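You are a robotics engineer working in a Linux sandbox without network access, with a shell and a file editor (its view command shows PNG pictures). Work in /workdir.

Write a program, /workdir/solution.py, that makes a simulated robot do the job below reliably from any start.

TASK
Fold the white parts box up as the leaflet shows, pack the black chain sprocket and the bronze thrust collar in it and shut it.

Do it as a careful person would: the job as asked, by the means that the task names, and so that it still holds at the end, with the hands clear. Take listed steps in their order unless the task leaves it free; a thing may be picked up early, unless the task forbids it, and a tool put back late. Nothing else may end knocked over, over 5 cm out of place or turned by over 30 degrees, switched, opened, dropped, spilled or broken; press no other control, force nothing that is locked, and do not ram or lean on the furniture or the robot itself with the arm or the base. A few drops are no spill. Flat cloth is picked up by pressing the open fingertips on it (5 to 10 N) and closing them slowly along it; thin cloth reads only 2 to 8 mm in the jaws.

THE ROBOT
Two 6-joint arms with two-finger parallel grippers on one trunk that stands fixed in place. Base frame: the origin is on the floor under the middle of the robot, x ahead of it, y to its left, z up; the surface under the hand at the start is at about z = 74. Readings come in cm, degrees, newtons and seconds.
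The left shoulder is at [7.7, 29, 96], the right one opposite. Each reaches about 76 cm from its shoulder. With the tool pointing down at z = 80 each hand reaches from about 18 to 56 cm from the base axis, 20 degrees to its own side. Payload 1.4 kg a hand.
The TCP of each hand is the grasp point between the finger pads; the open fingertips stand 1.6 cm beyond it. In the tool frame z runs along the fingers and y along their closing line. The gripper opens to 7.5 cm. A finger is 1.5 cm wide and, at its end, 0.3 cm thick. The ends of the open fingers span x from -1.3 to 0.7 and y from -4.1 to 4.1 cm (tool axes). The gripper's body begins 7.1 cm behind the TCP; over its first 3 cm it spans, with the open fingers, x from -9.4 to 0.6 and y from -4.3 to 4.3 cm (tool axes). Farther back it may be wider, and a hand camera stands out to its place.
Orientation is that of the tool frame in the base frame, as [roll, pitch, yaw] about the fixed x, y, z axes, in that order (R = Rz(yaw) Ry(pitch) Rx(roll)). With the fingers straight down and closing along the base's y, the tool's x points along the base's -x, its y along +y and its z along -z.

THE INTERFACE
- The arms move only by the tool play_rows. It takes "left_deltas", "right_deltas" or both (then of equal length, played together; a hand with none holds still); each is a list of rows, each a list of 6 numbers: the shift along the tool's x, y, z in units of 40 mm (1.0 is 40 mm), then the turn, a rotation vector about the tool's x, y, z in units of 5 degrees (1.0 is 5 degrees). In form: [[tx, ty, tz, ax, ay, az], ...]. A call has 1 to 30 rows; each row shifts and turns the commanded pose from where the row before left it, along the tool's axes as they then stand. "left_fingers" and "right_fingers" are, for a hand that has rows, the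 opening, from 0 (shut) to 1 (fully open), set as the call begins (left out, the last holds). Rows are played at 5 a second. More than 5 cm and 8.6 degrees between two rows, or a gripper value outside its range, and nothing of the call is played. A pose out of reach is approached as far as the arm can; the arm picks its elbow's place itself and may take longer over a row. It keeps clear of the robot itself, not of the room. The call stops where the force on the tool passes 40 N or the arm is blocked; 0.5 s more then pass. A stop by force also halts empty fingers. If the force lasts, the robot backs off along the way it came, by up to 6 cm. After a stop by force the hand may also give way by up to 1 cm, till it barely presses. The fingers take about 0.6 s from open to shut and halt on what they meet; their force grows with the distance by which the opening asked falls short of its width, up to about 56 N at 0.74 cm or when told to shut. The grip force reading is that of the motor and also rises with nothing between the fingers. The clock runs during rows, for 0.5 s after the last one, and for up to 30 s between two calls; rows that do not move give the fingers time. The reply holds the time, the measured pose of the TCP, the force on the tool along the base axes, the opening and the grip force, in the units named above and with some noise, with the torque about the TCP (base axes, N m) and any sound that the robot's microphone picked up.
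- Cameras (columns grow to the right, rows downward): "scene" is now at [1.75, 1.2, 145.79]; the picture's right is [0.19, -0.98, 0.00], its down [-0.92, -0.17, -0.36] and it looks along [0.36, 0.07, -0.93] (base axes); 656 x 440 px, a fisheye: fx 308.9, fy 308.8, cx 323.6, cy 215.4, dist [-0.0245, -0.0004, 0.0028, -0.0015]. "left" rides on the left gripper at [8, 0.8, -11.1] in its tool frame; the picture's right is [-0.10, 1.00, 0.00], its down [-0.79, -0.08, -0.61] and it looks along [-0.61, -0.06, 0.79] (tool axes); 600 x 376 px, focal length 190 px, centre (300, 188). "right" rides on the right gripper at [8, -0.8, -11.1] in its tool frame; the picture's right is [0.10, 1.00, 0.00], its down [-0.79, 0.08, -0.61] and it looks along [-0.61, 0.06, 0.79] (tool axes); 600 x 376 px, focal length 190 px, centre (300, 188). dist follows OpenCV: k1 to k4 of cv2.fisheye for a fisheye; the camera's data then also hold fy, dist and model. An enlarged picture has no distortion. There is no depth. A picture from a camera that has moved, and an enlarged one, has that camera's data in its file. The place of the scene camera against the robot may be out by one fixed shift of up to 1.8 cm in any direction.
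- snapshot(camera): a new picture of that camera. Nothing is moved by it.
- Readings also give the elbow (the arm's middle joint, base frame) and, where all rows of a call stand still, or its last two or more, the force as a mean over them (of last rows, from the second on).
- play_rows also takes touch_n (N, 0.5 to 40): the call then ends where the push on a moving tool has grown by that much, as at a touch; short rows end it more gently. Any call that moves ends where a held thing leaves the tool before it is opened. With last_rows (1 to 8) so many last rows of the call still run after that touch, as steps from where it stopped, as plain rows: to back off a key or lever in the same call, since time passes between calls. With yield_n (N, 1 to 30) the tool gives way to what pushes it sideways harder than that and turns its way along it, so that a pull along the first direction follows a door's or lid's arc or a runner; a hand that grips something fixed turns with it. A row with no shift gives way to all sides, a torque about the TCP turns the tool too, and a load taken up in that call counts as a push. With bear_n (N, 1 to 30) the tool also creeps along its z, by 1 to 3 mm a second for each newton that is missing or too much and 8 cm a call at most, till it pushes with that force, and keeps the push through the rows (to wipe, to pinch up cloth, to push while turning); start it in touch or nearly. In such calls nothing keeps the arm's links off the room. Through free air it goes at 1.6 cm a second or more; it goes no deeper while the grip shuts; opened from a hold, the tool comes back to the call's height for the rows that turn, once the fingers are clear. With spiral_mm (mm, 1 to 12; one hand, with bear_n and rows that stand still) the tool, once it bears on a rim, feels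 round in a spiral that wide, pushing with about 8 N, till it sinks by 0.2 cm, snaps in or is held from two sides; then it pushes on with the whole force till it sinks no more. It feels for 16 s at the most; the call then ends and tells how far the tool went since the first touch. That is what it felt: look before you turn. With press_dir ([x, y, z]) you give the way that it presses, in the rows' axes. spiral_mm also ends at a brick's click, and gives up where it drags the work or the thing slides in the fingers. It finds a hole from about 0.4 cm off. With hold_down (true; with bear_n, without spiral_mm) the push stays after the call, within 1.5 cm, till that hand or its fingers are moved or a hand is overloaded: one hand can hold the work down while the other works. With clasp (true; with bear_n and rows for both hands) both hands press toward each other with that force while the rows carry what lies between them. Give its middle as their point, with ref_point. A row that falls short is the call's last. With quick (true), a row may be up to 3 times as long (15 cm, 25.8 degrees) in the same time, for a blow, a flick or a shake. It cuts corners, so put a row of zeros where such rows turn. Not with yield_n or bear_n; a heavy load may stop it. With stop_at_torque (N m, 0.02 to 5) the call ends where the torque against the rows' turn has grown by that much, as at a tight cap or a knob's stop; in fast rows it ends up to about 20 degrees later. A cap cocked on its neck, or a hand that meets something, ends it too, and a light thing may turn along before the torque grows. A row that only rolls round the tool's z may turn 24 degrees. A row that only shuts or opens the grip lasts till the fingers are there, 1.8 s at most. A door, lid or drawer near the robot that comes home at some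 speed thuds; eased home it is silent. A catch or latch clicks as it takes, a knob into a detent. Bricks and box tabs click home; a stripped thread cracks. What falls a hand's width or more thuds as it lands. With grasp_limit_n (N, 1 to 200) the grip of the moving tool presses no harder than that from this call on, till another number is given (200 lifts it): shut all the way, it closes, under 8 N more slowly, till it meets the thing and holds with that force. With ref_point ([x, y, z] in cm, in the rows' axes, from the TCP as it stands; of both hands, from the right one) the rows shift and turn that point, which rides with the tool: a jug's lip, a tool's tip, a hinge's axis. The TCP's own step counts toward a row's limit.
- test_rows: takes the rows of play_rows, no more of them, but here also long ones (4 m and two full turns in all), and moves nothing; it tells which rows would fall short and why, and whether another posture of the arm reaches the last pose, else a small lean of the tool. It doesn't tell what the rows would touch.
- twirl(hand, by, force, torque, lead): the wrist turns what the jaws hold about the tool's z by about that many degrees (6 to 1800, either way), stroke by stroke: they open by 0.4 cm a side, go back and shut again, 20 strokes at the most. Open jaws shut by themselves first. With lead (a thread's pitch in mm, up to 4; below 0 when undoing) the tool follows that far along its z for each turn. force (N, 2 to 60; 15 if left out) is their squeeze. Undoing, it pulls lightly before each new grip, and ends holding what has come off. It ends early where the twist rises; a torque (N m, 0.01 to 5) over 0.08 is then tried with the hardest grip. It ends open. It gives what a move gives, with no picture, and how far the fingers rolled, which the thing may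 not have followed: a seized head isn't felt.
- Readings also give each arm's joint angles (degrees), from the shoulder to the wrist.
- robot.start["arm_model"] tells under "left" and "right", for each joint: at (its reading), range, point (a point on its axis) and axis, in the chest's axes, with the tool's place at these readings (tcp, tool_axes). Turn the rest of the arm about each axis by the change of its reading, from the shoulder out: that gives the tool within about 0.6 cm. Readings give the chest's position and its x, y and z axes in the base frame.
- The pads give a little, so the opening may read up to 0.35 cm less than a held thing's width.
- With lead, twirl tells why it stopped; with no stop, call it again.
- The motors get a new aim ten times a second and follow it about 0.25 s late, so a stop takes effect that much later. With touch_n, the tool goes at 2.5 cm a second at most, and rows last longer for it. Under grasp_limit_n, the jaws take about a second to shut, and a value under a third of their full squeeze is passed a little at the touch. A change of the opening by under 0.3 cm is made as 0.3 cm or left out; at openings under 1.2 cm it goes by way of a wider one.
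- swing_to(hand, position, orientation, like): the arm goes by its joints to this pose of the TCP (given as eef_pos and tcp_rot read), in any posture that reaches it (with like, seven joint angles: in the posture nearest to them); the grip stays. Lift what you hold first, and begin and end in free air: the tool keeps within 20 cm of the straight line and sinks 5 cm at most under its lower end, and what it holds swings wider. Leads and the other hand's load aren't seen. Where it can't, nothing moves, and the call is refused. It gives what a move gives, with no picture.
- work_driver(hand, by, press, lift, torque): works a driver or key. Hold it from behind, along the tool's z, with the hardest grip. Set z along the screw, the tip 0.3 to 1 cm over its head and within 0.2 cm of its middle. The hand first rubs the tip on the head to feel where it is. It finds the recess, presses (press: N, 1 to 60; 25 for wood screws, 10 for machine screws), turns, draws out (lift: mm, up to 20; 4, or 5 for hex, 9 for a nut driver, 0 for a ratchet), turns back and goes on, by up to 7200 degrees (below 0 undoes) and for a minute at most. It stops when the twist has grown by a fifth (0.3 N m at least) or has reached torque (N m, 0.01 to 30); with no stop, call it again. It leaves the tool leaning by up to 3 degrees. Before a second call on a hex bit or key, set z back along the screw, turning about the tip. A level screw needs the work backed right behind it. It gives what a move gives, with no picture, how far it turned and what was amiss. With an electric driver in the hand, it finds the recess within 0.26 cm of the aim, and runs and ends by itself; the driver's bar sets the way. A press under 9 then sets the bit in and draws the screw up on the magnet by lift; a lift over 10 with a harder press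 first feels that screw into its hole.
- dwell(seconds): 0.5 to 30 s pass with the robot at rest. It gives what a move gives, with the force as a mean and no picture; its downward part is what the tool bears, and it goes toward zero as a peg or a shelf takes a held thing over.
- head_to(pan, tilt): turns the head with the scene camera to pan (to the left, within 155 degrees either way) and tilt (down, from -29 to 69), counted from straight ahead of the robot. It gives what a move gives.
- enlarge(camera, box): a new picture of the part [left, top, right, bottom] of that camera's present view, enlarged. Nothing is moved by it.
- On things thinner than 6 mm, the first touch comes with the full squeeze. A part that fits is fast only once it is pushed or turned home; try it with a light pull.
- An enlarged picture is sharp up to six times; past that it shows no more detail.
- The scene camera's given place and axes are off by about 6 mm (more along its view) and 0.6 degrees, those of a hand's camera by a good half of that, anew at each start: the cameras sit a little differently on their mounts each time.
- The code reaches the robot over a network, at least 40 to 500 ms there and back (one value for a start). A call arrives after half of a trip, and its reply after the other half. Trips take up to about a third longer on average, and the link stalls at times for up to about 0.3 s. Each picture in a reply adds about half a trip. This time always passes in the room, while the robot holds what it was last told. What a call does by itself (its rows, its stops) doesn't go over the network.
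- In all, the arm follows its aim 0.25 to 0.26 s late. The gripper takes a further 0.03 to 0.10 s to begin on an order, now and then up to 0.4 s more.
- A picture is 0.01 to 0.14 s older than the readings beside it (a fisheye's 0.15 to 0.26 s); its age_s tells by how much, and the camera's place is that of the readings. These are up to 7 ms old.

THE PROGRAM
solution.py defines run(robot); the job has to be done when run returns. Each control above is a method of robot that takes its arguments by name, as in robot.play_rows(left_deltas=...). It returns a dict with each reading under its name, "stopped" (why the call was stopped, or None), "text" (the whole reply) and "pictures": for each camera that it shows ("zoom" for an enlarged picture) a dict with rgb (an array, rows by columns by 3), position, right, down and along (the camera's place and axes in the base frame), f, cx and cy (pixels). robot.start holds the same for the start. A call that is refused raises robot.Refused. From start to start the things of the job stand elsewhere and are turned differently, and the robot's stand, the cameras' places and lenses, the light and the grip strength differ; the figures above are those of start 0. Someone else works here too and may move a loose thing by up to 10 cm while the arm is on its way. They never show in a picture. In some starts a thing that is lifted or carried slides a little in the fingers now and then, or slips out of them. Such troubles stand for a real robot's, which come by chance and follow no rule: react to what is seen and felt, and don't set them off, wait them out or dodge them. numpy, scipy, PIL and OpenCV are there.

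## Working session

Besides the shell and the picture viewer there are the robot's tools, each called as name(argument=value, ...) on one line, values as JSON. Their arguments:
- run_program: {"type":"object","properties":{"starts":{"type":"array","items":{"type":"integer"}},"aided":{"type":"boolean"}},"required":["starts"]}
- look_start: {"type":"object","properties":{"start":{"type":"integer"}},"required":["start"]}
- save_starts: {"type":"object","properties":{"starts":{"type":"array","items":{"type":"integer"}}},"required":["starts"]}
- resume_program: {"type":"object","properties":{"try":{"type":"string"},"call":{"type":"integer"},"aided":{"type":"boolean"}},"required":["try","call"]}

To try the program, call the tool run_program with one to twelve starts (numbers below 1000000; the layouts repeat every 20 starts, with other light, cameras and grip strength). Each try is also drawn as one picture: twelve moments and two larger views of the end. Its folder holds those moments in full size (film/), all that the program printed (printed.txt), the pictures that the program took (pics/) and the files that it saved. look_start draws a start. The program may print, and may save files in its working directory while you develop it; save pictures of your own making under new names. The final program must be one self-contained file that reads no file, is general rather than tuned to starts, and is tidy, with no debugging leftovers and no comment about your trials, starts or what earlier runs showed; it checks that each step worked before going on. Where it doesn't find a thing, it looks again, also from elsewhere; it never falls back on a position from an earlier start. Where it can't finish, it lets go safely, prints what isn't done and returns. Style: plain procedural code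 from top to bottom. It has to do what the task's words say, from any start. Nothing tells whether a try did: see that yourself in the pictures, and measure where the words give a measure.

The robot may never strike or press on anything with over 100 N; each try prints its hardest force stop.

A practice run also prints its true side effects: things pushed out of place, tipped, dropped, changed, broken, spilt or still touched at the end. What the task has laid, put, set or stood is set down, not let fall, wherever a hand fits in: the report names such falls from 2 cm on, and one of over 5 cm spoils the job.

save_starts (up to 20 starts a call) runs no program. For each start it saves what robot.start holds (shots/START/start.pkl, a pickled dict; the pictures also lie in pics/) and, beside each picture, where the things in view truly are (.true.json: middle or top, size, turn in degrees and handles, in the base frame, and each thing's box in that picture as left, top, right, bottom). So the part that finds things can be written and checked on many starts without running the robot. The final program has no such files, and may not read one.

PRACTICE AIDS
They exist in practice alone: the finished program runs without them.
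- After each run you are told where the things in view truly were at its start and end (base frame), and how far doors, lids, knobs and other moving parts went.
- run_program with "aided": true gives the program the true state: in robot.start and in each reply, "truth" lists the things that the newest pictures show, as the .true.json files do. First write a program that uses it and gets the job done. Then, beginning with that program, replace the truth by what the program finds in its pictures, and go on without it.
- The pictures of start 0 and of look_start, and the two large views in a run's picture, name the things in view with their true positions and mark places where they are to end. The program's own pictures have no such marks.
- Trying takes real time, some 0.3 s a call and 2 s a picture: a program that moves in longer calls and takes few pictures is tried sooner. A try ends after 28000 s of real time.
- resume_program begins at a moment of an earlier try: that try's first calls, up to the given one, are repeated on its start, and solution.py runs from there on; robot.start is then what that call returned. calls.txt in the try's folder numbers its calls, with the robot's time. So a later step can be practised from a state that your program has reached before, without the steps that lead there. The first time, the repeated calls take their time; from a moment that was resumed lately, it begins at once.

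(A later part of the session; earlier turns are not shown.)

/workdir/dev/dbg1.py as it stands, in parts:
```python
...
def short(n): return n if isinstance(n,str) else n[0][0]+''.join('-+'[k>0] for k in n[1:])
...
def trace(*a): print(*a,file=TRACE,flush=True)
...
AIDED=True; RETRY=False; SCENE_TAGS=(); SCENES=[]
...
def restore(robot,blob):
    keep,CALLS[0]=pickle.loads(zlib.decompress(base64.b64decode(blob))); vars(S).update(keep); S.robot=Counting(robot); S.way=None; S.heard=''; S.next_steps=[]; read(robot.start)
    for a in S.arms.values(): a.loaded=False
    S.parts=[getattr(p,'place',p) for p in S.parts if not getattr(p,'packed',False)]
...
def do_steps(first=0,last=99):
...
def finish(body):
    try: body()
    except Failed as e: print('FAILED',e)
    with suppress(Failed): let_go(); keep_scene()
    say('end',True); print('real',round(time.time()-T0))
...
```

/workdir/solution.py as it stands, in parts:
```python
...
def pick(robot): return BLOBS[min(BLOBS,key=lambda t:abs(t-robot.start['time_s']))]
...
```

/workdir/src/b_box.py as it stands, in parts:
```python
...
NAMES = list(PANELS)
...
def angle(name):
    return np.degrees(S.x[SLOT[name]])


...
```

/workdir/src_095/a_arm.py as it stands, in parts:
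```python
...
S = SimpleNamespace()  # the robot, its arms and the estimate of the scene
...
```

```bash
cd /workdir; cat src/f_look.py src/g_fold.py src/k_pack.py; cat dev/dbg0.py dev/dbg1.py; cat ck.py b.sh tmp/run_all.py
```

```text
# ---------------------------------------------------------------- looking about

HEAD_POSES = ((10, 62), (-10, 55), (30, 68))  # pan and tilt


def picture(camera):
    return make_view(camera, S.robot.snapshot(camera=camera)["pictures"][camera])


def overview(pan, tilt):
    """A picture of the table from the head, with both arms out of the way."""
    for arm in S.arms.values():
        park(arm)
    read(S.robot.head_to(pan=pan, tilt=tilt))
    return picture("scene")


def from_above(view, xs, ys, height=0):
    """The picture's colours on a level grid over the table, the grid, and where it is in view."""
    points = np.stack(np.meshgrid(xs, ys, TABLE + height, indexing="ij"), -1)[:, :, 0]
    eye, axes, _ = camera_pose(view, S.x)
    pixels = project(view, eye, axes, points)
    colours = cv2.remap(view.rgb, pixels.astype(np.float32), None, cv2.INTER_LINEAR) + 5.0
    return colours, points[..., :2], in_plain_view(view, S.x, eye, points, pixels)


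def largest(mask):
    mask = cv2.morphologyEx(mask.astype(np.uint8), cv2.MORPH_OPEN, np.ones((3, 3)))
    _, labels, stats, _ = cv2.connectedComponentsWithStats(mask, connectivity=4)
    if len(stats) < 2:
        raise Failed("the table and the leaflet aren't seen")
    return labels == 1 + stats[1:, cv2.CC_STAT_AREA].argmax()


def survey(view):
    """Finds the table's near and right edges and the leaflet's foot, by their tints beside the blank's."""
    colours, grid, _ = from_above(view, np.arange(8, 85, 0.5), np.arange(-55, 65, 0.5))
    warmth = colours[..., 0] / colours[..., 2]
    warmth /= np.median(warmth[norm(grid - S.x[:2]) < 7])
    wood = largest(warmth > 1.3)
    S.table_edge = np.percentile(grid[wood.argmax(0), 0, 0][wood.sum(0) > 40], 30)
    S.table_end = np.median(grid[0, wood.argmax(1), 1][wood.sum(1) > 40])
    hull = cv2.convexHull(grid[largest((warmth < 0.87) & (grid[..., 0] > S.table_edge + 10))].astype(np.float32))
    corners = cv2.approxPolyDP(hull, 1.2, True)[:, 0]
    sides = np.roll(corners, -1, axis=0) - corners
    k = np.argmin(sides[:, 1] + corners[:, 0] + sides[:, 0] / 2)
    S.leaflet = SimpleNamespace(foot=np.r_[corners[k] + sides[k] / 2, TABLE], half_width=norm(sides[k]) / 2 + 2,
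                                axes=spin(2, np.arctan2(sides[k, 1], sides[k, 0])) @ spin(0, np.radians(-20)))


def find_discs(view, xs, ys):
    """The places of round, dark or yellow things of the parts' size on the table, the plainest first."""
    colours, grid, free = from_above(view, xs, ys, 0.5)
    light = np.dstack([np.log(colours), np.log(colours) @ [3, -6, 3]])  # the last is low on bronze, dull or glinting
    across, along = np.meshgrid(*[np.arange(-4.5, 4.6, xs[1] - xs[0])] * 2)
    radius, sector = np.hypot(across, along), np.arctan2(across, along) // (np.pi / 4) % 8

    def mean(image, zone):
        return cv2.filter2D(image, -1, zone / zone.sum(), borderType=cv2.BORDER_REPLICATE)

    inside = [mean(light, (abs(radius - 1.9) < 0.6) & (sector == k)) for k in range(8)]
    around = [mean(light, (abs(radius - 3.4) < 0.6) & (sector == k)) for k in range(8)]
    contrast = np.sort(np.minimum(np.subtract(around, inside), 1), 0)
    score = (contrast[:2].mean(0) + contrast.mean(0)).max(-1) / 2 * (mean(free * 1.0, radius < 3.2) > 0.9)
    places = []
    while score.max() > 0.42 and len(places) < 3:
        best = grid.reshape(-1, 2)[score.argmax()]
        weight = np.maximum(score - 0.8 * score.max(), 0) * (norm(grid - best) < 2)
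        places.append((grid * weight[..., None]).sum((0, 1)) / weight.sum())
        score[norm(grid - best) < 5] = 0
    return places


def find_box(shift, turn):
    """Finds the box from the head, up to so many cm and degrees from where it is thought to be."""
    for pan, tilt in HEAD_POSES:
        view, before = overview(pan, tilt), S.x.copy()
        S.x = search_pose(view, S.x, shift, turn, 1.4, S.doubt)
        forget(POSE, [2, 2, 0.08])
        if see(view, S.doubt):
            S.doubt, S.way = {name: (angle(name) - 15, angle(name) + 15) for name in S.doubt}, None
            return view
        S.x = before
    raise Failed("the box isn't found")


def along_plate(y):
    """A picture from the right hand of the strip of the table that the robot's base plate hides from the head."""
    arm = S.arms["right"]
    glide(arm, aims_for(arm, np.array([28, y, TABLE + 12]), pointing(180, 15, 0)), opening=OPEN)
    view = picture(arm.hand)
    park(arm)
    return view


def find_parts(count):
    """Finds up to so many parts on the table, and lists the darker one first."""
    viewpoints = [(overview, pose, 0, 60) for pose in HEAD_POSES] + [(along_plate, [y], -6, 15) for y in (-22, -2)]
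    S.parts, shades = [], []
    for look_from, pose, near, far in viewpoints:
        if len(S.parts) >= count:
            break
        view = look_from(*pose)
        xs, ys = S.table_edge + np.arange(near, far, 0.4), np.arange(S.table_end, 55, 0.4)
        for place in find_discs(view, xs[xs < 75], ys):
            apart = norm(place - S.x[:2]) > 9 and all(norm(place - known) > 5 for known in S.parts)
            if apart and room_gap(np.r_[place, TABLE]) > -1.5 and len(S.parts) < count:
                S.parts.append(place)
                shades.append(from_above(view, *(place[:, None] + np.arange(-2, 2.1)))[0][..., 0].mean())
    S.parts = [S.parts[k] for k in np.argsort(shades)]


def look(arm):
    """Finds the box and the angles of the creases in doubt with this hand's camera, if need be from higher up."""
    aim, seen = arm.aim, see(picture(arm.hand), S.doubt)
    if not seen:
        rise(arm, pose_at(arm, aim)[0][2] - TABLE + 6)
        seen = see(picture(arm.hand), S.doubt)
        glide(arm, aim)
    if not seen:
        raise Failed("the box isn't seen")
    S.doubt = {}


def calibrate(arm):
    """Learns how a hand and its camera are off their readings, by looking at the blank in several ways."""
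    side, found = -arm.sign, 0
    middle = np.array([31, side * np.clip(side * S.x[1], -2, 28), TABLE + 10])
    for shift, turn, lean, towards in (([0, 3, 3], 0, 0, 0), ([3, 6, 0], -70, 15, 180), ([-1, 0, 0], 15, 20, 90),
                                       ([-2, 5, -2], -80, 15, 0)):
        glide(arm, aims_for(arm, middle + np.multiply(shift, [1, side, 1]),
                            pointing(180 + side * turn, lean, side * towards)), opening=OPEN)
        view = picture(arm.hand)
        fit_fingertips(view)
        found += see(view, {}, roughly=found < 2)
    park(arm)
    if found < 2:
        raise Failed(f"the {arm.hand} hand's camera doesn't make out the blank")


def get_ready(robot):
    """Parks the arms and finds the things on the table."""
    S.robot, S.arms = robot, {hand: make_arm(robot.start, hand) for hand in HANDS}
    S.safe_height, S.next_steps, S.parts, S.doubt, S.way, S.heard = 8, [], [], {}, None, ""
    S.table_edge, S.table_end, S.leaflet = 10, -100, SimpleNamespace(foot=0, axes=np.eye(3), half_width=0)
    read(robot.start)
    start_estimate(38, 15, 0)
    for arm in S.arms.values():
        swing(arm, parked(arm, 0))
    survey(find_box(22, 180))
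    find_parts(2)
    if len(S.parts) < 2:
        raise Failed("a part isn't found")


# ---------------------------------------------------------------- folding flaps that lie on the table

KEPT = 0.59  # the share of a bend that a crease keeps when it has been held for some seconds
HOLD_ROWS = 22
MOST_LEAN = 42


def arc(start, end, step=5.5):
    return np.linspace(start, end, int(abs(end - start) / step) + 2)


def expect(name, degrees):
    """Notes about where a crease should now rest, and that the box may have shifted."""
    assume([name], degrees)
    loosen(POSE, [0.75, 0.75, 0.03])


def leaning(work, lean):
    """The tool with its fingers closing across the crease and its top leaning inwards."""
    return pointing(work.heading, lean, np.degrees(np.arctan2(-work.out[1], -work.out[0])))


def slope(work, degrees):
    return work.out * np.cos(np.radians(degrees)) + [0, 0, np.sin(np.radians(degrees))]


def pinned(work, inside, lean, opening, up=0):
    """The pose with the inner fingertip on the card, that far inside the crease."""
    point = work.origin - inside * work.out + [0, 0, 2 * HALF_CARD + up]
    return point + slope(work, lean) * opening / 2, leaning(work, lean)


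def farness(work):
    """1 for a flap that points away from the arm, -1 for one that points at it."""
    away = work.origin - to_box(work.arm.base, DOWN)[0]
    return work.out @ away / norm(away)


def ways_to_fold(name, low_only=False):
    """Each hand and heading that might work across this flap's crease."""
    _, at, out, outline = PANELS[name]
    ways, out = [], np.array([*out, 0.0])
    for arm in S.arms.values():
        for heading in (90, 270) if out[0] else (0, 180):
            along = [0, 22 * (name[0] == "wing"), 0] + 3.2 * (name == "flap") * pointing(heading)[:, 0]
            work = SimpleNamespace(arm=arm, name=name, heading=heading, out=out, origin=along + [*at, 0],
                                   length=((np.array(outline) - at) @ out[:2]).max())
            poses = [pinned(work, 1, -7, OPEN), pinned(work, 2, -3, OPEN, 10), pinned(work, 1, MOST_LEAN, 6.5)]
            if not low_only:
                poses += [pinned(work, 4.4, 32, 1.5), pinned(work, 1, MOST_LEAN, 1)]
            work.poses, work.ready = [(arm, poses, 6)], poses[1]
            ways.append(work)
    return ways


def pin(work, inside, lean, force):
    """Sets the open fingers across the flap and presses the inner one on the card."""
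    inside -= 0.1 + 0.25 * farness(work)
    move(work.arm, [pinned(work, inside, lean, OPEN, up) for up in (6, 1)], opening=OPEN)
    move(work.arm, [pinned(work, inside, lean, OPEN, -0.3)], speed=2, force=[0, 0, -4], rows=4)
    move(work.arm, [pinned(work, inside, lean, OPEN)], force=[0, 0, -force], rows=6)


def unpin(work, inside, lean):
    move(work.arm, [pinned(work, inside, max(lean - 6, -2), OPEN)], opening=OPEN, force=[0, 0, -4], rows=3)
    move(work.arm, [pinned(work, inside, 15, OPEN, 4)], force=[0, 0, 0])
    expect(work.name, 25)


def pick_up(work, tilt):
    """Spans a flat flap with the fingertips, one in its crease and one at its edge, and tips it up."""
    arm, span, far = work.arm, work.length - 0.6, farness(work)
    lean = np.interp(angle(work.name), [0, 15], [tilt - 4.6 + 0.7 * far, -1])  # load tips the tool towards the robot
    with suppress(Failed):
        pin(work, OPEN - 0.55 - work.length, lean, 23 + 3 * far)
        move(arm, [pinned(work, 0.55 + 0.15 * far, lean, span + 0.52)], rows=5, opening=span)
        for goal, turn_speed in ((4, 7), (MOST_LEAN, 20)):
            if arm.opening > span + 0.07:
                poses, lean = [pinned(work, 0.5, x, span + 0.42 - x / 60) for x in arc(lean, goal)[1:]], goal
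                move(arm, poses, turn_speed=turn_speed, force=[0, 0, goal / 10 - 21 - 3 * far])
        if lean == MOST_LEAN:
            move(arm, poses[-1:], force=[0, 0, -13], rows=HOLD_ROWS)
    unpin(work, 0.8, lean)


def prise(work, most):
    """Pins the blank with one fingertip and levers a low flap up with the other, at most to this angle."""
    arm, lean = work.arm, -1
    inside = 0.6 * (OPEN - work.length * np.cos(np.radians(angle(work.name))))
    narrowest = np.cos(np.radians([MOST_LEAN, most - MOST_LEAN])) @ [inside, work.length]
    with suppress(Failed):
        pin(work, inside, lean, 22)
        move(arm, [pinned(work, inside, lean, OPEN - 1)], rows=7, opening=narrowest, grasp_limit_n=10)
        press = 22 - np.clip(arm.felt[2] - 22, -3, 5)
        for goal, turn_speed in ((4, 7), (17, 30), (30, 30), (MOST_LEAN, 20)):
            inside = (work.origin - where(arm) + slope(work, lean) * arm.opening / 2) @ work.out
            poses, lean = [pinned(work, inside, x, arm.opening - x / 60) for x in arc(lean, goal)[1:]], goal
            move(arm, poses, turn_speed=turn_speed, force=[0, 0, goal / 5.5 - press])
        move(arm, poses[-1:], force=[0, 0, -13], rows=HOLD_ROWS)
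    unpin(work, inside, lean)


def press_over(work, top):
    """Pins the blank with one fingertip, closes the other over a standing flap and holds it bent."""
    arm = work.arm
    inside = min(OPEN - 1.2 - work.length * np.cos(np.radians(angle(work.name))), 4.5)
    pin(work, inside, 0, 16)
    for degrees, lean, rows in ((90, 15, 3), (122, 32, 3), (top, 32, 30), (122, 32, 3), (70, 10, 3)):
        a, b = np.radians([degrees, lean])
        gap = inside * np.cos(b) + work.length * np.cos(a - b)
        if degrees > 90 + lean:
            gap = (inside * np.sin(a) + HALF_CARD * (1 + np.cos(a))) / np.sin(a - b)
        move(arm, [pinned(work, inside, lean, gap)], opening=gap - 0.2, rows=rows, grasp_limit_n=30)
    move(arm, [pinned(work, inside, 10, gap, 0.5), pinned(work, inside, 0, gap, 6)], force=[0, 0, 0])
    expect(work.name, KEPT * top)


def fold_flap(ways, least, most=172):
    """Raises a flap off the table and overbends it, at most so far, until it stays at no less than this angle."""
    name, top = ways[0].name, None
    for tilt in (1.2, 3, 0, 4.5) * 4:
        work = arrive(ways)
        start = angle(name)
        if start > least:
            return
        S.doubt = {name: (0, 120)}
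        if start < 13:
            pick_up(work, tilt)
        elif start < 56:
            prise(work, min(most, 122))
        else:
            top = min(top + (least + 5 - start) / KEPT if top else (least + 5) / KEPT, most)
            press_over(work, top)
    raise Failed(f"the {name} won't stay up")


# ---------------------------------------------------------------- handling the parts

HUB_GRIP = 0.5  # the fingertips' height for taking a part by its hub, just over its flange
LEANS = list(product(sorted(range(-35, 56, 5), key=abs), (0, 20, -20, 45, -45, 70, -70, 90)))  # how far, which way


def over_part(place, height, R):
    """Where the fingertips are at this height on their way to a part; leaning, they have to reach past its axis."""
    return np.r_[place + R[:2, 2] / R[2, 2] * (height - 2.5), TABLE + height]


def tools_at(arm, place):
    """The tool in each of its leans at a part's place, and how far it stays from the room (-9 where out of reach)."""
    back = np.degrees(np.arctan2(*(arm.base[:2] - place)[::-1]))
    turns = np.array([pointing(back + turn, lean, back + turn) for lean, turn in LEANS])
    q = aims_for(arm, np.array([[over_part(place, height, R) for R in turns] for height in (0.8, 8)]), turns)
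    centres, radii = balls(arm, q, OPEN)
    sight = plate_gap(forward(arm, q[1])[2] + turns @ [6.5, 0, 1]) + 1.2  # the camera has to see past the base plate
    gaps = np.minimum((room_gap(centres) - radii)[..., 2:].min((0, 2)), sight)
    return turns, np.where(slack(arm, q).min(0) > 6, gaps, -9)


def grips(arm, place, goals=None):
    """The first goal that a part can be carried to, and the least leaning tool for taking it and setting it there."""
    starts, gaps = tools_at(arm, place)
< truncated 41 characters >else goals:
        ends, end_gaps = tools_at(arm, goal)
        good = np.minimum(gaps, end_gaps) > np.clip(gaps.max() - 0.3, -2.5, 1.2)
        if good.any():
            return goal, starts[good.argmax()], ends[good.argmax()]
    raise Failed("a part is out of reach")


def steer(arm, point, R, **options):
    """Goes to a pose and makes up for most of what the arm misses it by. Gives the point aimed at."""
    move(arm, [(point, R)], **options)
    miss = where(arm) - point
    if norm(miss) > 0.3:
        point = point - 0.6 * miss
        move(arm, [(point, R)])
    return point


def take(arm, k, goals=None):
    """Looks at a part from near by, takes it by its hub and lifts it a little. Tells where and how to carry it."""
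    start = grips(arm, S.parts[k], goals)[1]
    travel(arm, *to_box(over_part(S.parts[k], 8, start), start), OPEN)
    for height in (5.5, 2.5):
        places = find_discs(picture(arm.hand), *(S.parts[k][:, None] + np.arange(-9, 9, 0.2)))
        places = [place for place in places if norm(place - S.parts[k]) < 4]
        if not places:
            raise Failed("a part isn't where it was")
        S.parts[k] = places[0]
        if height > 5:
            goal, start, end = grips(arm, places[0], goals)
        move(arm, [to_box(over_part(places[0], height, start), start)], speed=6)
    point, turn = to_box(over_part(places[0], 0.95, start), start)
    point = steer(arm, point - [0, 0, 0.5 * norm(turn[:2, 2]) / -turn[2, 2]], turn, speed=4)
    for up in (0, 0.5, 1):
        move(arm, [(point + [0, 0, up], turn)], opening=0, rows=4, grasp_limit_n=15)
        on_hub = arm.opening < 3.5
        move(arm, [(point + [0, 0, up + 0.5 * (not on_hub)], turn)], opening=max(arm.opening + 0.7, 3.6), rows=3)
        if on_hub:
            break
    move(arm, [(point + [0, 0, up - 0.5], turn)], speed=2, force=[0, 0, -3], rows=3)
    for squeeze in (15, 50):
        move(arm, [(point + [0, 0, up - 0.5], turn)], opening=0, rows=3, grasp_limit_n=squeeze)
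    arm.loaded = True
    convey(arm, [(point + [0, 0, 1.2], turn)], speed=4, force=[0, 0, 0])
    return goal, start, end


def convey(arm, poses, **options):
    """Moves the part in the fingers. It may shift in them, but not leave them."""
    for pose in poses:
        try:
            move(arm, [pose], **options)
        except Failed as trouble:
            if "left the tool" not in str(trouble) or arm.opening < 2:
                raise
            move(arm, [pose], **options)
        if arm.opening < 2:
            raise Failed("the part isn't in the fingers")


def set_down(arm, point, R):
    """Lowers the part in the fingers until it bears on what lies at this point, and lets go."""
    convey(arm, [(point + [0, 0, 2.2], R)], speed=6)
    point = steer(arm, point + [0, 0, 1.8], R)
    for _ in range(5):
        if arm.felt[2] > 5:
            break
        point = point - [0, 0, 0.45]
        convey(arm, [(point, R)], speed=1.5, rows=3)
    move(arm, [(point, R)], opening=arm.opening + 1.2, rows=3)
    arm.loaded = False
    move(arm, [(point + 8.5 * R[:, 2] / R[2, 2], R)])


def put_aside():
    """Moves the parts to the right, off the blank's way and within easy reach."""
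    arm, rim = S.arms["right"], blank_rims(S.x[None, POSE])[0, :, :2]
    xs, ys = np.arange(S.table_edge + 6, 52), np.arange(max(S.table_end + 6, -33), -10)
    spots = np.stack(np.meshgrid(xs, ys), -1).reshape(-1, 2)
    spots = spots[(abs(norm(spots - arm.base[:2]) - 34) < 11) & (room_gap(np.insert(spots, 2, TABLE, 1)) > 9)
                  & (norm(spots[:, None] - rim).min(1) > 6)]
    for k in np.argsort([place[1] for place in S.parts]):
        place, free = S.parts[k], spots[norm(spots - S.parts[k - 1]) > 9]
        worth = norm(free - [33, 10]) - 0.15 * norm(free - place)
        upright = grips(arm, place)[1][2, 2] < -0.999
        if len(free) and not (upright and norm(place - [33, 10]) > worth.max() - 3):
            spot, start, end = take(arm, k, free[np.argsort(-worth)[::4]])
            low = TABLE + 2.7
            convey(arm, [to_box(np.r_[S.parts[k], low], start), to_box(np.r_[spot, low], end)], speed=12)
            set_down(arm, *to_box(np.r_[spot, TABLE], end))
            S.parts[k] = spot


def ways_to_pack():
    """The two parts side by side on the floor, set in with the fingers closing across the box."""
    ways = []
    for R in map(pointing, (90, 270)):
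        spots = [np.array([u, 0, 2 * HALF_CARD]) + ahead * R[:, 0] for u, ahead in ((-2.9, 0.3), (2.9, 2.4))]
        poses = [(spot + [0, 0, up], R) for spot in spots for up in (HUB_GRIP, 9)]
        ways.append(SimpleNamespace(arm=S.arms["right"], spots=spots, R=R, ready=(np.array([0, 0, 10]), R),
                                    poses=[(S.arms["right"], poses, 4.5)]))
    return ways


def parts_inside(view):
    """Where, in the box frame, a picture shows parts on the box's floor."""
    places = find_discs(view, *(S.x[:2, None] + np.arange(-10, 10, 0.2)))
    places = [to_box(np.r_[place, TABLE], DOWN)[0] for place in places]
    return [place for place in places if abs(place).max() < 6]


def pack(ways):
    """Sets the parts into the box, one by one, until both are seen in it."""
    mend_ears()
    for _ in range(4):
        way = arrive(ways)
        arm, inside = way.arm, parts_inside(picture(way.arm.hand))
        if len(inside) >= 2:
            S.parts = []
            return
        if len(S.parts) != 2 - len(inside):
            find_parts(2 - len(inside))
        if not S.parts:
            raise Failed("a part isn't found")
        spot = max(way.spots, key=lambda spot: sum(norm(spot - place) for place in inside))
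        if grips(arm, S.parts[0])[1][2, 2] > -0.96:  # taken with a lean, it would stand on its rim in the box
            put_aside()
        R = take(arm, 0)[1]
        convey(arm, [to_box(np.r_[S.parts[0], TABLE + 7.8], R), (spot + [0, 0, 7.5], way.R)], speed=14, turn_speed=40)
        set_down(arm, spot, way.R)
        del S.parts[0]
    raise Failed("the parts aren't seen in the box")
import pickle, time, json
np.set_printoptions(precision=2, suppress=True, linewidth=200)
def overlay(view,x,good=None,k=2):
    e=edges_in_view(view,x); im=cv2.resize(view.rgb[:,:,::-1],None,fx=k,fy=k,interpolation=cv2.INTER_CUBIC)
    for i in np.where(e.seen)[0]:
        cv2.circle(im,tuple(((e.pixels[i]+0.5)*k*4-2).round().astype(int).tolist()),5,(0,200,0) if good is None or good[i] else (0,0,255),-1,shift=2)
    return im
import sys, base64, zlib
LOG=[]; CALLS=[0]
class Counting:
    def __init__(s,r): s.r=r; s.Refused=r.Refused; s.start=r.start
    def __getattr__(s,n):
        def f(**k):
            CALLS[0]+=1; r=getattr(s.r,n)(**k)
            if 'truth' in r: S.truth={t['name']:t for t in r['truth']}
            return r
        return f
_read=read
def read(reply):
    for l in reply['text'].split('\n'):
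        if not l.startswith(('left_','right_','chest','head','time_s','left joints','right joints','stops so far')): trace('  >>',l[:200])
    S.time=reply['time_s']; S.grip={h:reply[h+'_gripper_force'] for h in HANDS}
    if 'out of reach' in reply['text']: trace('SHORT ROW')
    return _read(reply)
TN={'front':'front wall','top':'wall top','inner':'inner wall','back':'back wall','lid':'lid','flap':'lid flap'}
for s,a in ((-1,'left'),(1,'right')):
    TN['side',s]=a+' side'; TN['wing',s]=a+' lid wing'; TN['ear',s,-1]=a+' front ear'; TN['ear',s,1]=a+' back ear'
def short(n): return n if isinstance(n,str) else n[0][0]+''.join('-+'[k>0] for k in n[1:])
def true_x():
    x=S.x.copy(); T=getattr(S,'truth',{}); b=T.get('white parts box')
    for n,t in TN.items():
        if 'white parts box '+t in T: x[SLOT[n]]=np.radians(T['white parts box '+t]['now'])
    if b: x[:3]=b['centre'][0],b['centre'][1],np.radians(b['yaw'])
    else:
        _,_,ax,pv=panel_frames(np.r_[0,0,0,x[3:]])
        for n in ('back','front','lid','inner','flap'):
            t=T.get('white parts box '+TN[n])
            if t:
                k=NAMES.index(n); x[2]=np.arctan2(t['axis'][1],t['axis'][0])-np.arctan2(ax[k][1],ax[k][0]); x[:2]=t['pivot'][:2]-(spin(2,x[2])@pv[k])[:2]; break
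    if x[SLOT['front']]<0.8 and 'white parts box wall top' in T and 'white parts box inner wall' in T: x[SLOT['inner']]+=x[SLOT['top']]; x[SLOT['top']]=0
    x[2]=S.x[2]+(x[2]-S.x[2]+np.pi)%(2*np.pi)-np.pi
    return x
def state():
    T=getattr(S,'truth',{}); b=T.get('white parts box')
    return ' '.join(f"{short(n)}={T['white parts box '+t]['now']:.0f}" for n,t in TN.items() if 'white parts box '+t in T and abs(T['white parts box '+t]['now'])>1.5)+(f" B{b['centre']},{b['yaw']:.0f},{b['tilt']}" if b else '')
TRACE=open('trace.txt','w')
def trace(*a): print(*a,file=TRACE,flush=True)
def say(tag,out=False):
    trace('==',f'{S.time:.0f} #{CALLS[0]}',tag,state())
    if out: print(f'{S.time:.0f} #{CALLS[0]}',tag,state())
def savelog(): pickle.dump((S.arms,LOG,S.table_edge),open('log.pkl','wb'))
def parts_state(arm):
    T=getattr(S,'truth',{}); return f"tip {pose_at(arm,arm.q)[0].round(1)} est {np.round(S.parts,1).tolist()} "+' '.join(f"{k[:3]}{T[k]['centre']}t{T[k].get('tilt')}" for k in ('black chain sprocket','bronze thrust collar') if k in T)
_play=play
def play(arm,aims,**k):
    try: r=None; _play(arm,aims,**k); r=True
    except Failed as e: r=False; err=e
    f=sys._getframe(1)
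    while f.f_code.co_name in('move','glide','<listcomp>'): f=f.f_back
    at=k.get('at',TIP); aim=(pose_at(arm,arm.aim,at)[0]-[S.x[0],S.x[1],TABLE])@spin(2,S.x[2])
    trace(f'#{CALLS[0]} {f.f_code.co_name}:{f.f_lineno-f.f_code.co_firstlineno}',arm.hand[0],aim.round(1),'d',(where(arm,at)-aim).round(1),'F',(arm.felt@spin(2,S.x[2])).round(),f'op {arm.opening:.2f} g {S.grip[arm.hand]:.0f}','' if r else 'STOP',state() if f.f_code.co_name not in('take','convey','steer','set_down') else parts_state(arm))
    if not r: raise err
_see=see
def see(view,creases,roughly=False):
    x0,c0=S.x.copy(),S.cov.copy(); t=time.time(); ok=_see(view,creases,roughly); xt=true_x(); d=S.x-xt; LOG.append((view,x0.copy(),c0.copy(),creases,xt,roughly))
    wrong={short(n):round(float(np.degrees(d[SLOT[n]])),1) for n in NAMES[1:] if abs(d[SLOT[n]])>0.035}
    msg=f"  look {len(LOG)-1} #{CALLS[0]} {view.name[0]} ok={ok} {S.good.sum() if ok else 0}/{S.share if ok else 0:.2f} dpose {d[:2].round(1)} {np.degrees(d[2]):.1f} {wrong} {time.time()-t:.1f}s "+state(); trace(msg)
    if AIDED and (not ok and S.cov[0,0]>2.2 or ok and  (norm(d[:2])>3 or abs(d[2])>0.08 or abs(np.delete(d,[SLOT['top'],SLOT['inner']])[3:15]).max()>0.15)):
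        trace('VISION RESET'); S.x,S.cov=x0,c0; S.x[:17]=xt[:17]; S.x[:2]+=getattr(S,'off',0); S.x[PLAY]=0; forget(POSE,[.3,.3,.02]); forget(CREASES,.02); forget(PLAY,0.003)
        S.x,S.cov,_,S.good=fit(view,S.x,S.x,S.cov,(8,5,3,2)); S.share=0; return True
    if ok: S.off=d[:2]
    return ok
AIDED=True; RETRY=False; SCENE_TAGS=(); SCENES=[]
def keep_scene():
    v=overview(10,62); SCENES.append((v,S.x.copy(),S.cov.copy(),true_x(),list(S.parts),S.table_edge,S.table_end,S.leaflet)); pickle.dump((S.arms,SCENES),open('scenes.pkl','wb'))
_print=print
def print(*a,**k):
    _print(*a,**k)
    if 'file' not in k: _print('PRINT',f'#{CALLS[0]}',*a,file=TRACE,flush=True)
def wrap(name):
    f=globals()[name]
    def g(*a,**k):
        r=f(*a,**k); say(name+' '+' '.join(short(x.name) + ' '+x.arm.hand[0] if hasattr(x,'name') and hasattr(x,'arm') else str(np.round(x,1)) for x in a if hasattr(x,'name') or isinstance(x,(int,float,np.ndarray)))); return r
    globals()[name]=g
for n in 'drag carry pick_up prise bend press_over fold_ear roll_front let_go pack lift_lid swing_lid tuck_flap press_home shut_lid'.split():
    if n in globals(): wrap(n)
def zoom(cen=(0,0,3),size=110):
    if not hasattr(S,'scene'): S.scene=make_view('scene',S.robot.snapshot(camera='scene')['pictures']['scene'])
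    q=project(S.scene,S.scene.p,S.scene.R,to_room(cen,np.eye(3))[0])
    S.robot.enlarge(camera='scene',box=[int(q[0]-size/2),int(q[1]-size/2),int(q[0]+size/2),int(q[1]+size/2)])
def checkpoint(tag):
    keep={k:v for k,v in vars(S).items() if k not in('robot','scene','seen','way','heard','next_steps')}
    pickle.dump((keep,CALLS[0]),open(f'ck_{tag}.pkl','wb')); say('CHECKPOINT '+tag); savelog()
def restore(robot,blob):
    keep,CALLS[0]=pickle.loads(zlib.decompress(base64.b64decode(blob))); vars(S).update(keep); S.robot=Counting(robot); S.way=None; S.heard=''; S.next_steps=[]; read(robot.start)
    for a in S.arms.values(): a.loaded=False
    S.parts=[getattr(p,'place',p) for p in S.parts if not getattr(p,'packed',False)]
def begin(robot):
    global T0; T0=time.time()
    try:
        get_ready(Counting(robot))
        for arm in S.arms.values(): attempt(calibrate,arm)
        P=[S.truth[k]['centre'][:2] for k in ('black chain sprocket','bronze thrust collar') if k in getattr(S,'truth',{})]
        trace('room',S.table_edge,S.table_end,S.leaflet.foot,S.leaflet.half_width,S.leaflet.axes[:,0],S.parts,P)
        for h in HANDS: trace("mount",S.x[MOUNT[h]][6:9],np.degrees(S.x[MOUNT[h]][9:]),np.degrees(S.x[MOUNT[h]][:6]))
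        attempt(put_aside); trace('parts',S.parts); checkpoint('0')
    finally: savelog()
def resync(robot, blob, call):
    restore(robot, blob); CALLS[0] = call; S.next_steps=[]
    read(robot.start)
    for arm in S.arms.values():
        p, R = forward(arm, arm.q)[2:]
        swing(arm, inverse(arm, p + [0, 0, 1], R))
    S.robot.snapshot(camera='scene'); read(S.robot.dwell(seconds=0.5)); S.x[:17] = true_x()[:17]
def do_steps(first=0,last=99):
    steps=list_steps()
    try:
        for k,(_,do,ways,*goal) in enumerate(steps):
            if first<=k<last:
                S.next_steps=[step[2] for step in steps[k+1:] if step[2]]
                if RETRY: attempt(do,ways,*goal)
                else: do(ways,*goal)
                S.next_steps=[]
                if k+1 in SCENE_TAGS: keep_scene()
                checkpoint(str(k+1))
    finally: savelog()

def finish(body):
    try: body()
    except Failed as e: print('FAILED',e)
    with suppress(Failed): let_go(); keep_scene()
    say('end',True); print('real',round(time.time()-T0))
T0=time.time()
# usage: ck.py RUN:START:tag ...  -> prints BLOBS (time -> blob) for embedding
import sys,glob,zlib,base64,pickle
out={}
for a in sys.argv[1:]:
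    r,s,t=a.split(':'); f=glob.glob(f'runs/{int(r):03d}_*start{s}*/**/ck_{t}.pkl',recursive=True)
    f=[x for x in f if f'start{s}/' in x or f'start{s}_' in x][0]; b=open(f,'rb').read(); keep,call=pickle.loads(b)
    out[keep['time']]=base64.b64encode(zlib.compress(b)); print('call',call,f,file=sys.stderr)
print('BLOBS=%r'%out); print("def pick(robot): return BLOBS[min(BLOBS,key=lambda t:abs(t-robot.start['time_s']))]")
#!/bin/bash
# dev build: all parts + debugging aids + stdin
cd /workdir; cat src/[a-y]_*.py dev/dbg0.py dev/dbg1.py - > solution.py
def run(robot):
    global RETRY, AIDED
    RETRY=True; AIDED=False
    finish(lambda:(begin(robot),do_steps(0,99)))
```

```bash
cd /workdir; export OMP_NUM_THREADS=1; ls runs | tail -15; (python3 ck.py 95:65:12; cat <<'E'
RETRY=True; AIDED=False
def run(robot):
    def body():
        restore(robot,pick(robot)); trace('est', {short(n):round(angle(n),1) for n in NAMES[1:]}, S.doubt); do_steps(11)
    finish(body)
E
) | ./b.sh; grep -n "CHECKPOINT" runs/095_start65/trace.txt | cut -c1-220
```

```text
094_start66
094_start67
094_start68
094_start69
094_start70
094_start71
095_start51
095_start52
095_start53
095_start54
095_start55
095_start56
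095_start65
095_start71
096_start65
70:== 117 #74 CHECKPOINT 0  B[38.7, 28.8, 74.1],0,0
87:== 147 #89 CHECKPOINT 1 inner=23 B[38.7, 29.0, 74.2],0,0
171:== 297 #165 CHECKPOINT 2 inner=23 s+=79 B[35.1, 30.1, 74.2],-1,0
235:== 410 #223 CHECKPOINT 3 inner=23 s-=77 s+=78 B[34.7, 17.0, 74.2],32,0
264:== 469 #251 CHECKPOINT 4 inner=23 s-=77 e--=86 s+=78 B[33.8, 5.1, 74.2],0,0
282:== 511 #268 CHECKPOINT 5 inner=23 s-=77 e--=85 s+=79 e+-=85 B[33.8, 5.1, 74.2],0,0
302:== 558 #287 CHECKPOINT 6 s-=78 e--=85 e-+=88 s+=79 e+-=85 B[33.7, 5.2, 74.2],0,0
320:== 602 #304 CHECKPOINT 7 s-=78 e--=85 e-+=88 s+=80 e+-=85 e++=82 B[33.6, 5.3, 74.2],1,0
359:== 668 #340 CHECKPOINT 8 front=90 top=81 inner=98 s-=90 e--=90 e-+=88 s+=89 e+-=90 e++=82 B[33.4, 5.3, 74.1],0,0
430:== 793 #405 CHECKPOINT 9 top=81 s-=90 e-+=88 s+=89 w+=93 e+-=90 e++=81 B[33.2, 5.4, 74.2],4,0
496:== 917 #466 CHECKPOINT 10 top=81 inner=98 s-=90 w-=93 e--=90 e-+=88 s+=89 w+=93 e++=81 B[44.0, 1.6, 74.2],26,0
525:== 970 #492 CHECKPOINT 11 top=81 inner=98 flap=59 s-=90 w-=93 e--=90 e-+=87 s+=89 w+=93 e++=81 B[44.6, 0.7, 74.2],26,0
526:== 970 #492 CHECKPOINT 12 top=81 inner=98 flap=59 s-=90 w-=93 e--=90 e-+=87 s+=89 w+=93 e++=81 B[44.6, 0.7, 74.2],26,0
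586:== 1068 #556 CHECKPOINT 13 front=90 top=81 inner=98 s-=90 w-=93 e--=90 e-+=87 s+=89 e+-=90 e++=81 B[38.5, 2.3, 74.1],2,0
626:== 1154 #590 CHECKPOINT 14 front=90 top=81 inner=98 back=6 lid=11 s-=90 w-=93 e--=90 e-+=88 s+=89 e+-=90 e++=82 B[38.4, 2.8, 74.1],3,0call 492 runs/095_start65/ck_12.pkl
```

resume_program(try="095_start65", call=492, aided=true)

```text
start 65: the program ran to its end; ended at 1251 s after 141 calls; force stops 0; side effects: none; picture: runs/097_start65/film.png
truly, at the start (base frame, cm): white parts box middle [38.7, 28.8, 74.1], turned 0.0 degrees; black chain sprocket middle [41.0, 1.5, 74.8], turned -163.0 degrees; white parts box inside top [38.7, 29.0, 74.3], turned 0.0 degrees; bronze thrust collar middle [30.7, -0.3, 74.8], turned 179.0 degrees; white parts box left side middle [28.3, 28.9, 74.1], turned to -0.0 degrees (shut 90.0, open 0.0); white parts box left front ear middle [28.3, 18.6, 74.1], turned to -0.0 degrees (shut 90.0, open 0.0); white parts box front wall middle [38.7, 18.4, 74.1], turned to -0.0 degrees (shut 90.0, open 0.0); white parts box left back ear middle [28.3, 39.1, 74.1], turned to 0.0 degrees (shut 90.0, open 0.0); white parts box wall top middle [38.7, 15.3, 74.1], turned to -0.0 degrees (shut 90.0, open 0.0); white parts box back wall middle [38.7, 39.3, 74.1], turned to -0.0 degrees (shut 90.0, open 0.0); white parts box inner wall middle [38.6, 12.3, 74.1], turned to -0.0 degrees (shut 90.0, open 0.0); white parts box right side middle [49.1, 28.8, 74.1], turned to -0.0 degrees (shut 90.0, open 0.0); white parts box right front ear middle [49.1, 18.6, 74.1], turned to -0.0 degrees (shut 90.0, open 0.0); white parts box left lid wing middle [29.4, 49.5, 74.1], turned to 0.0 degrees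 (shut 90.0, open 0.0); white parts box right back ear middle [49.1, 39.1, 74.1], turned to 0.0 degrees (shut 90.0, open 0.0); white parts box lid middle [38.7, 49.2, 74.1], turned to 0.0 degrees (shut 90.0, open 0.0)
truly, at the end (base frame, cm): white parts box middle [38.0, 4.9, 74.1], turned 0.0 degrees; black chain sprocket middle [35.7, 3.8, 75.1], turned -116.0 degrees; white parts box inside top [38.0, 5.1, 74.3], turned 0.0 degrees; bronze thrust collar middle [40.8, 1.6, 75.1], turned -142.0 degrees; white parts box left back ear middle [33.3, 12.3, 76.9], turned to 89.5 degrees (shut 90.0, open 0.0); white parts box back wall middle [38.0, 12.7, 76.9], turned to 87.7 degrees (shut 90.0, open 0.0); white parts box right back ear middle [42.8, 12.2, 76.9], turned to 89.6 degrees (shut 90.0, open 0.0); white parts box lid middle [38.0, 5.6, 79.7], turned to 91.8 degrees (shut 90.0, open 0.0); white parts box left lid wing middle [30.9, 5.3, 77.6], turned to 92.9 degrees (shut 90.0, open 0.0); white parts box left side middle [30.3, 4.9, 76.9], turned to 89.8 degrees (shut 90.0, open 0.0); white parts box wall top middle [37.9, -2.5, 79.7], turned to 80.9 degrees (shut 90.0, open 0.0); white parts box front wall middle [37.9, -2.8, 76.9], turned to 89.6 degrees (shut 90.0, open 0.0); white parts box inner wall middle [37.9, -2.1, 77.0], turned to 98.2 degrees (shut 90.0, open 0.0); white parts box lid flap middle [37.9, -1.6, 77.5], turned to 87.9 degrees (shut 90.0, open 0.0); white parts box right lid wing middle [45.1, 5.2, 77.6], turned to 92.7 degrees (shut 90.0, open 0.0); white parts box right side middle [45.7, 4.9, 76.9], turned to 89.2 degrees (shut 90.0, open 0.0)
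truly, parts that move: white parts box left side turns from 90 (shut) to 0 (open) degrees: -0 at the start, -0 to 131.3 on the way, 89.8 at the end; white parts box left front ear turns from 90 (shut) to 0 (open) degrees: -0 at the start, -0 to 146.5 on the way, 89.6 at the end; white parts box front wall turns from 90 (shut) to 0 (open) degrees: -0 at the start, -0.2 to 90.5 on the way, 89.6 at the end; white parts box left back ear turns from 90 (shut) to 0 (open) degrees: 0 at the start, 0 to 150.1 on the way, 89.5 at the end; white parts box wall top turns from 90 (shut) to 0 (open) degrees: -0 at the start, -0.3 to 82.5 on the way, 80.9 at the end; white parts box back wall turns from 90 (shut) to 0 (open) degrees: -0 at the start, -6.5 to 90.5 on the way, 87.7 at the end; white parts box inner wall turns from 90 (shut) to 0 (open) degrees: -0 at the start, -0 to 132.1 on the way, 98.2 at the end; white parts box right side turns from 90 (shut) to 0 (open) degrees: -0 at the start, -0 to 134.4 on the way, 89.2 at the end
1251 #633 end front=90 top=81 inner=98 back=88 lid=92 flap=88 s-=90 w-=93 e-+=90 s+=89 w+=93 e++=90 B[38.0, 4.9, 74.1],0,0
real 1410
```

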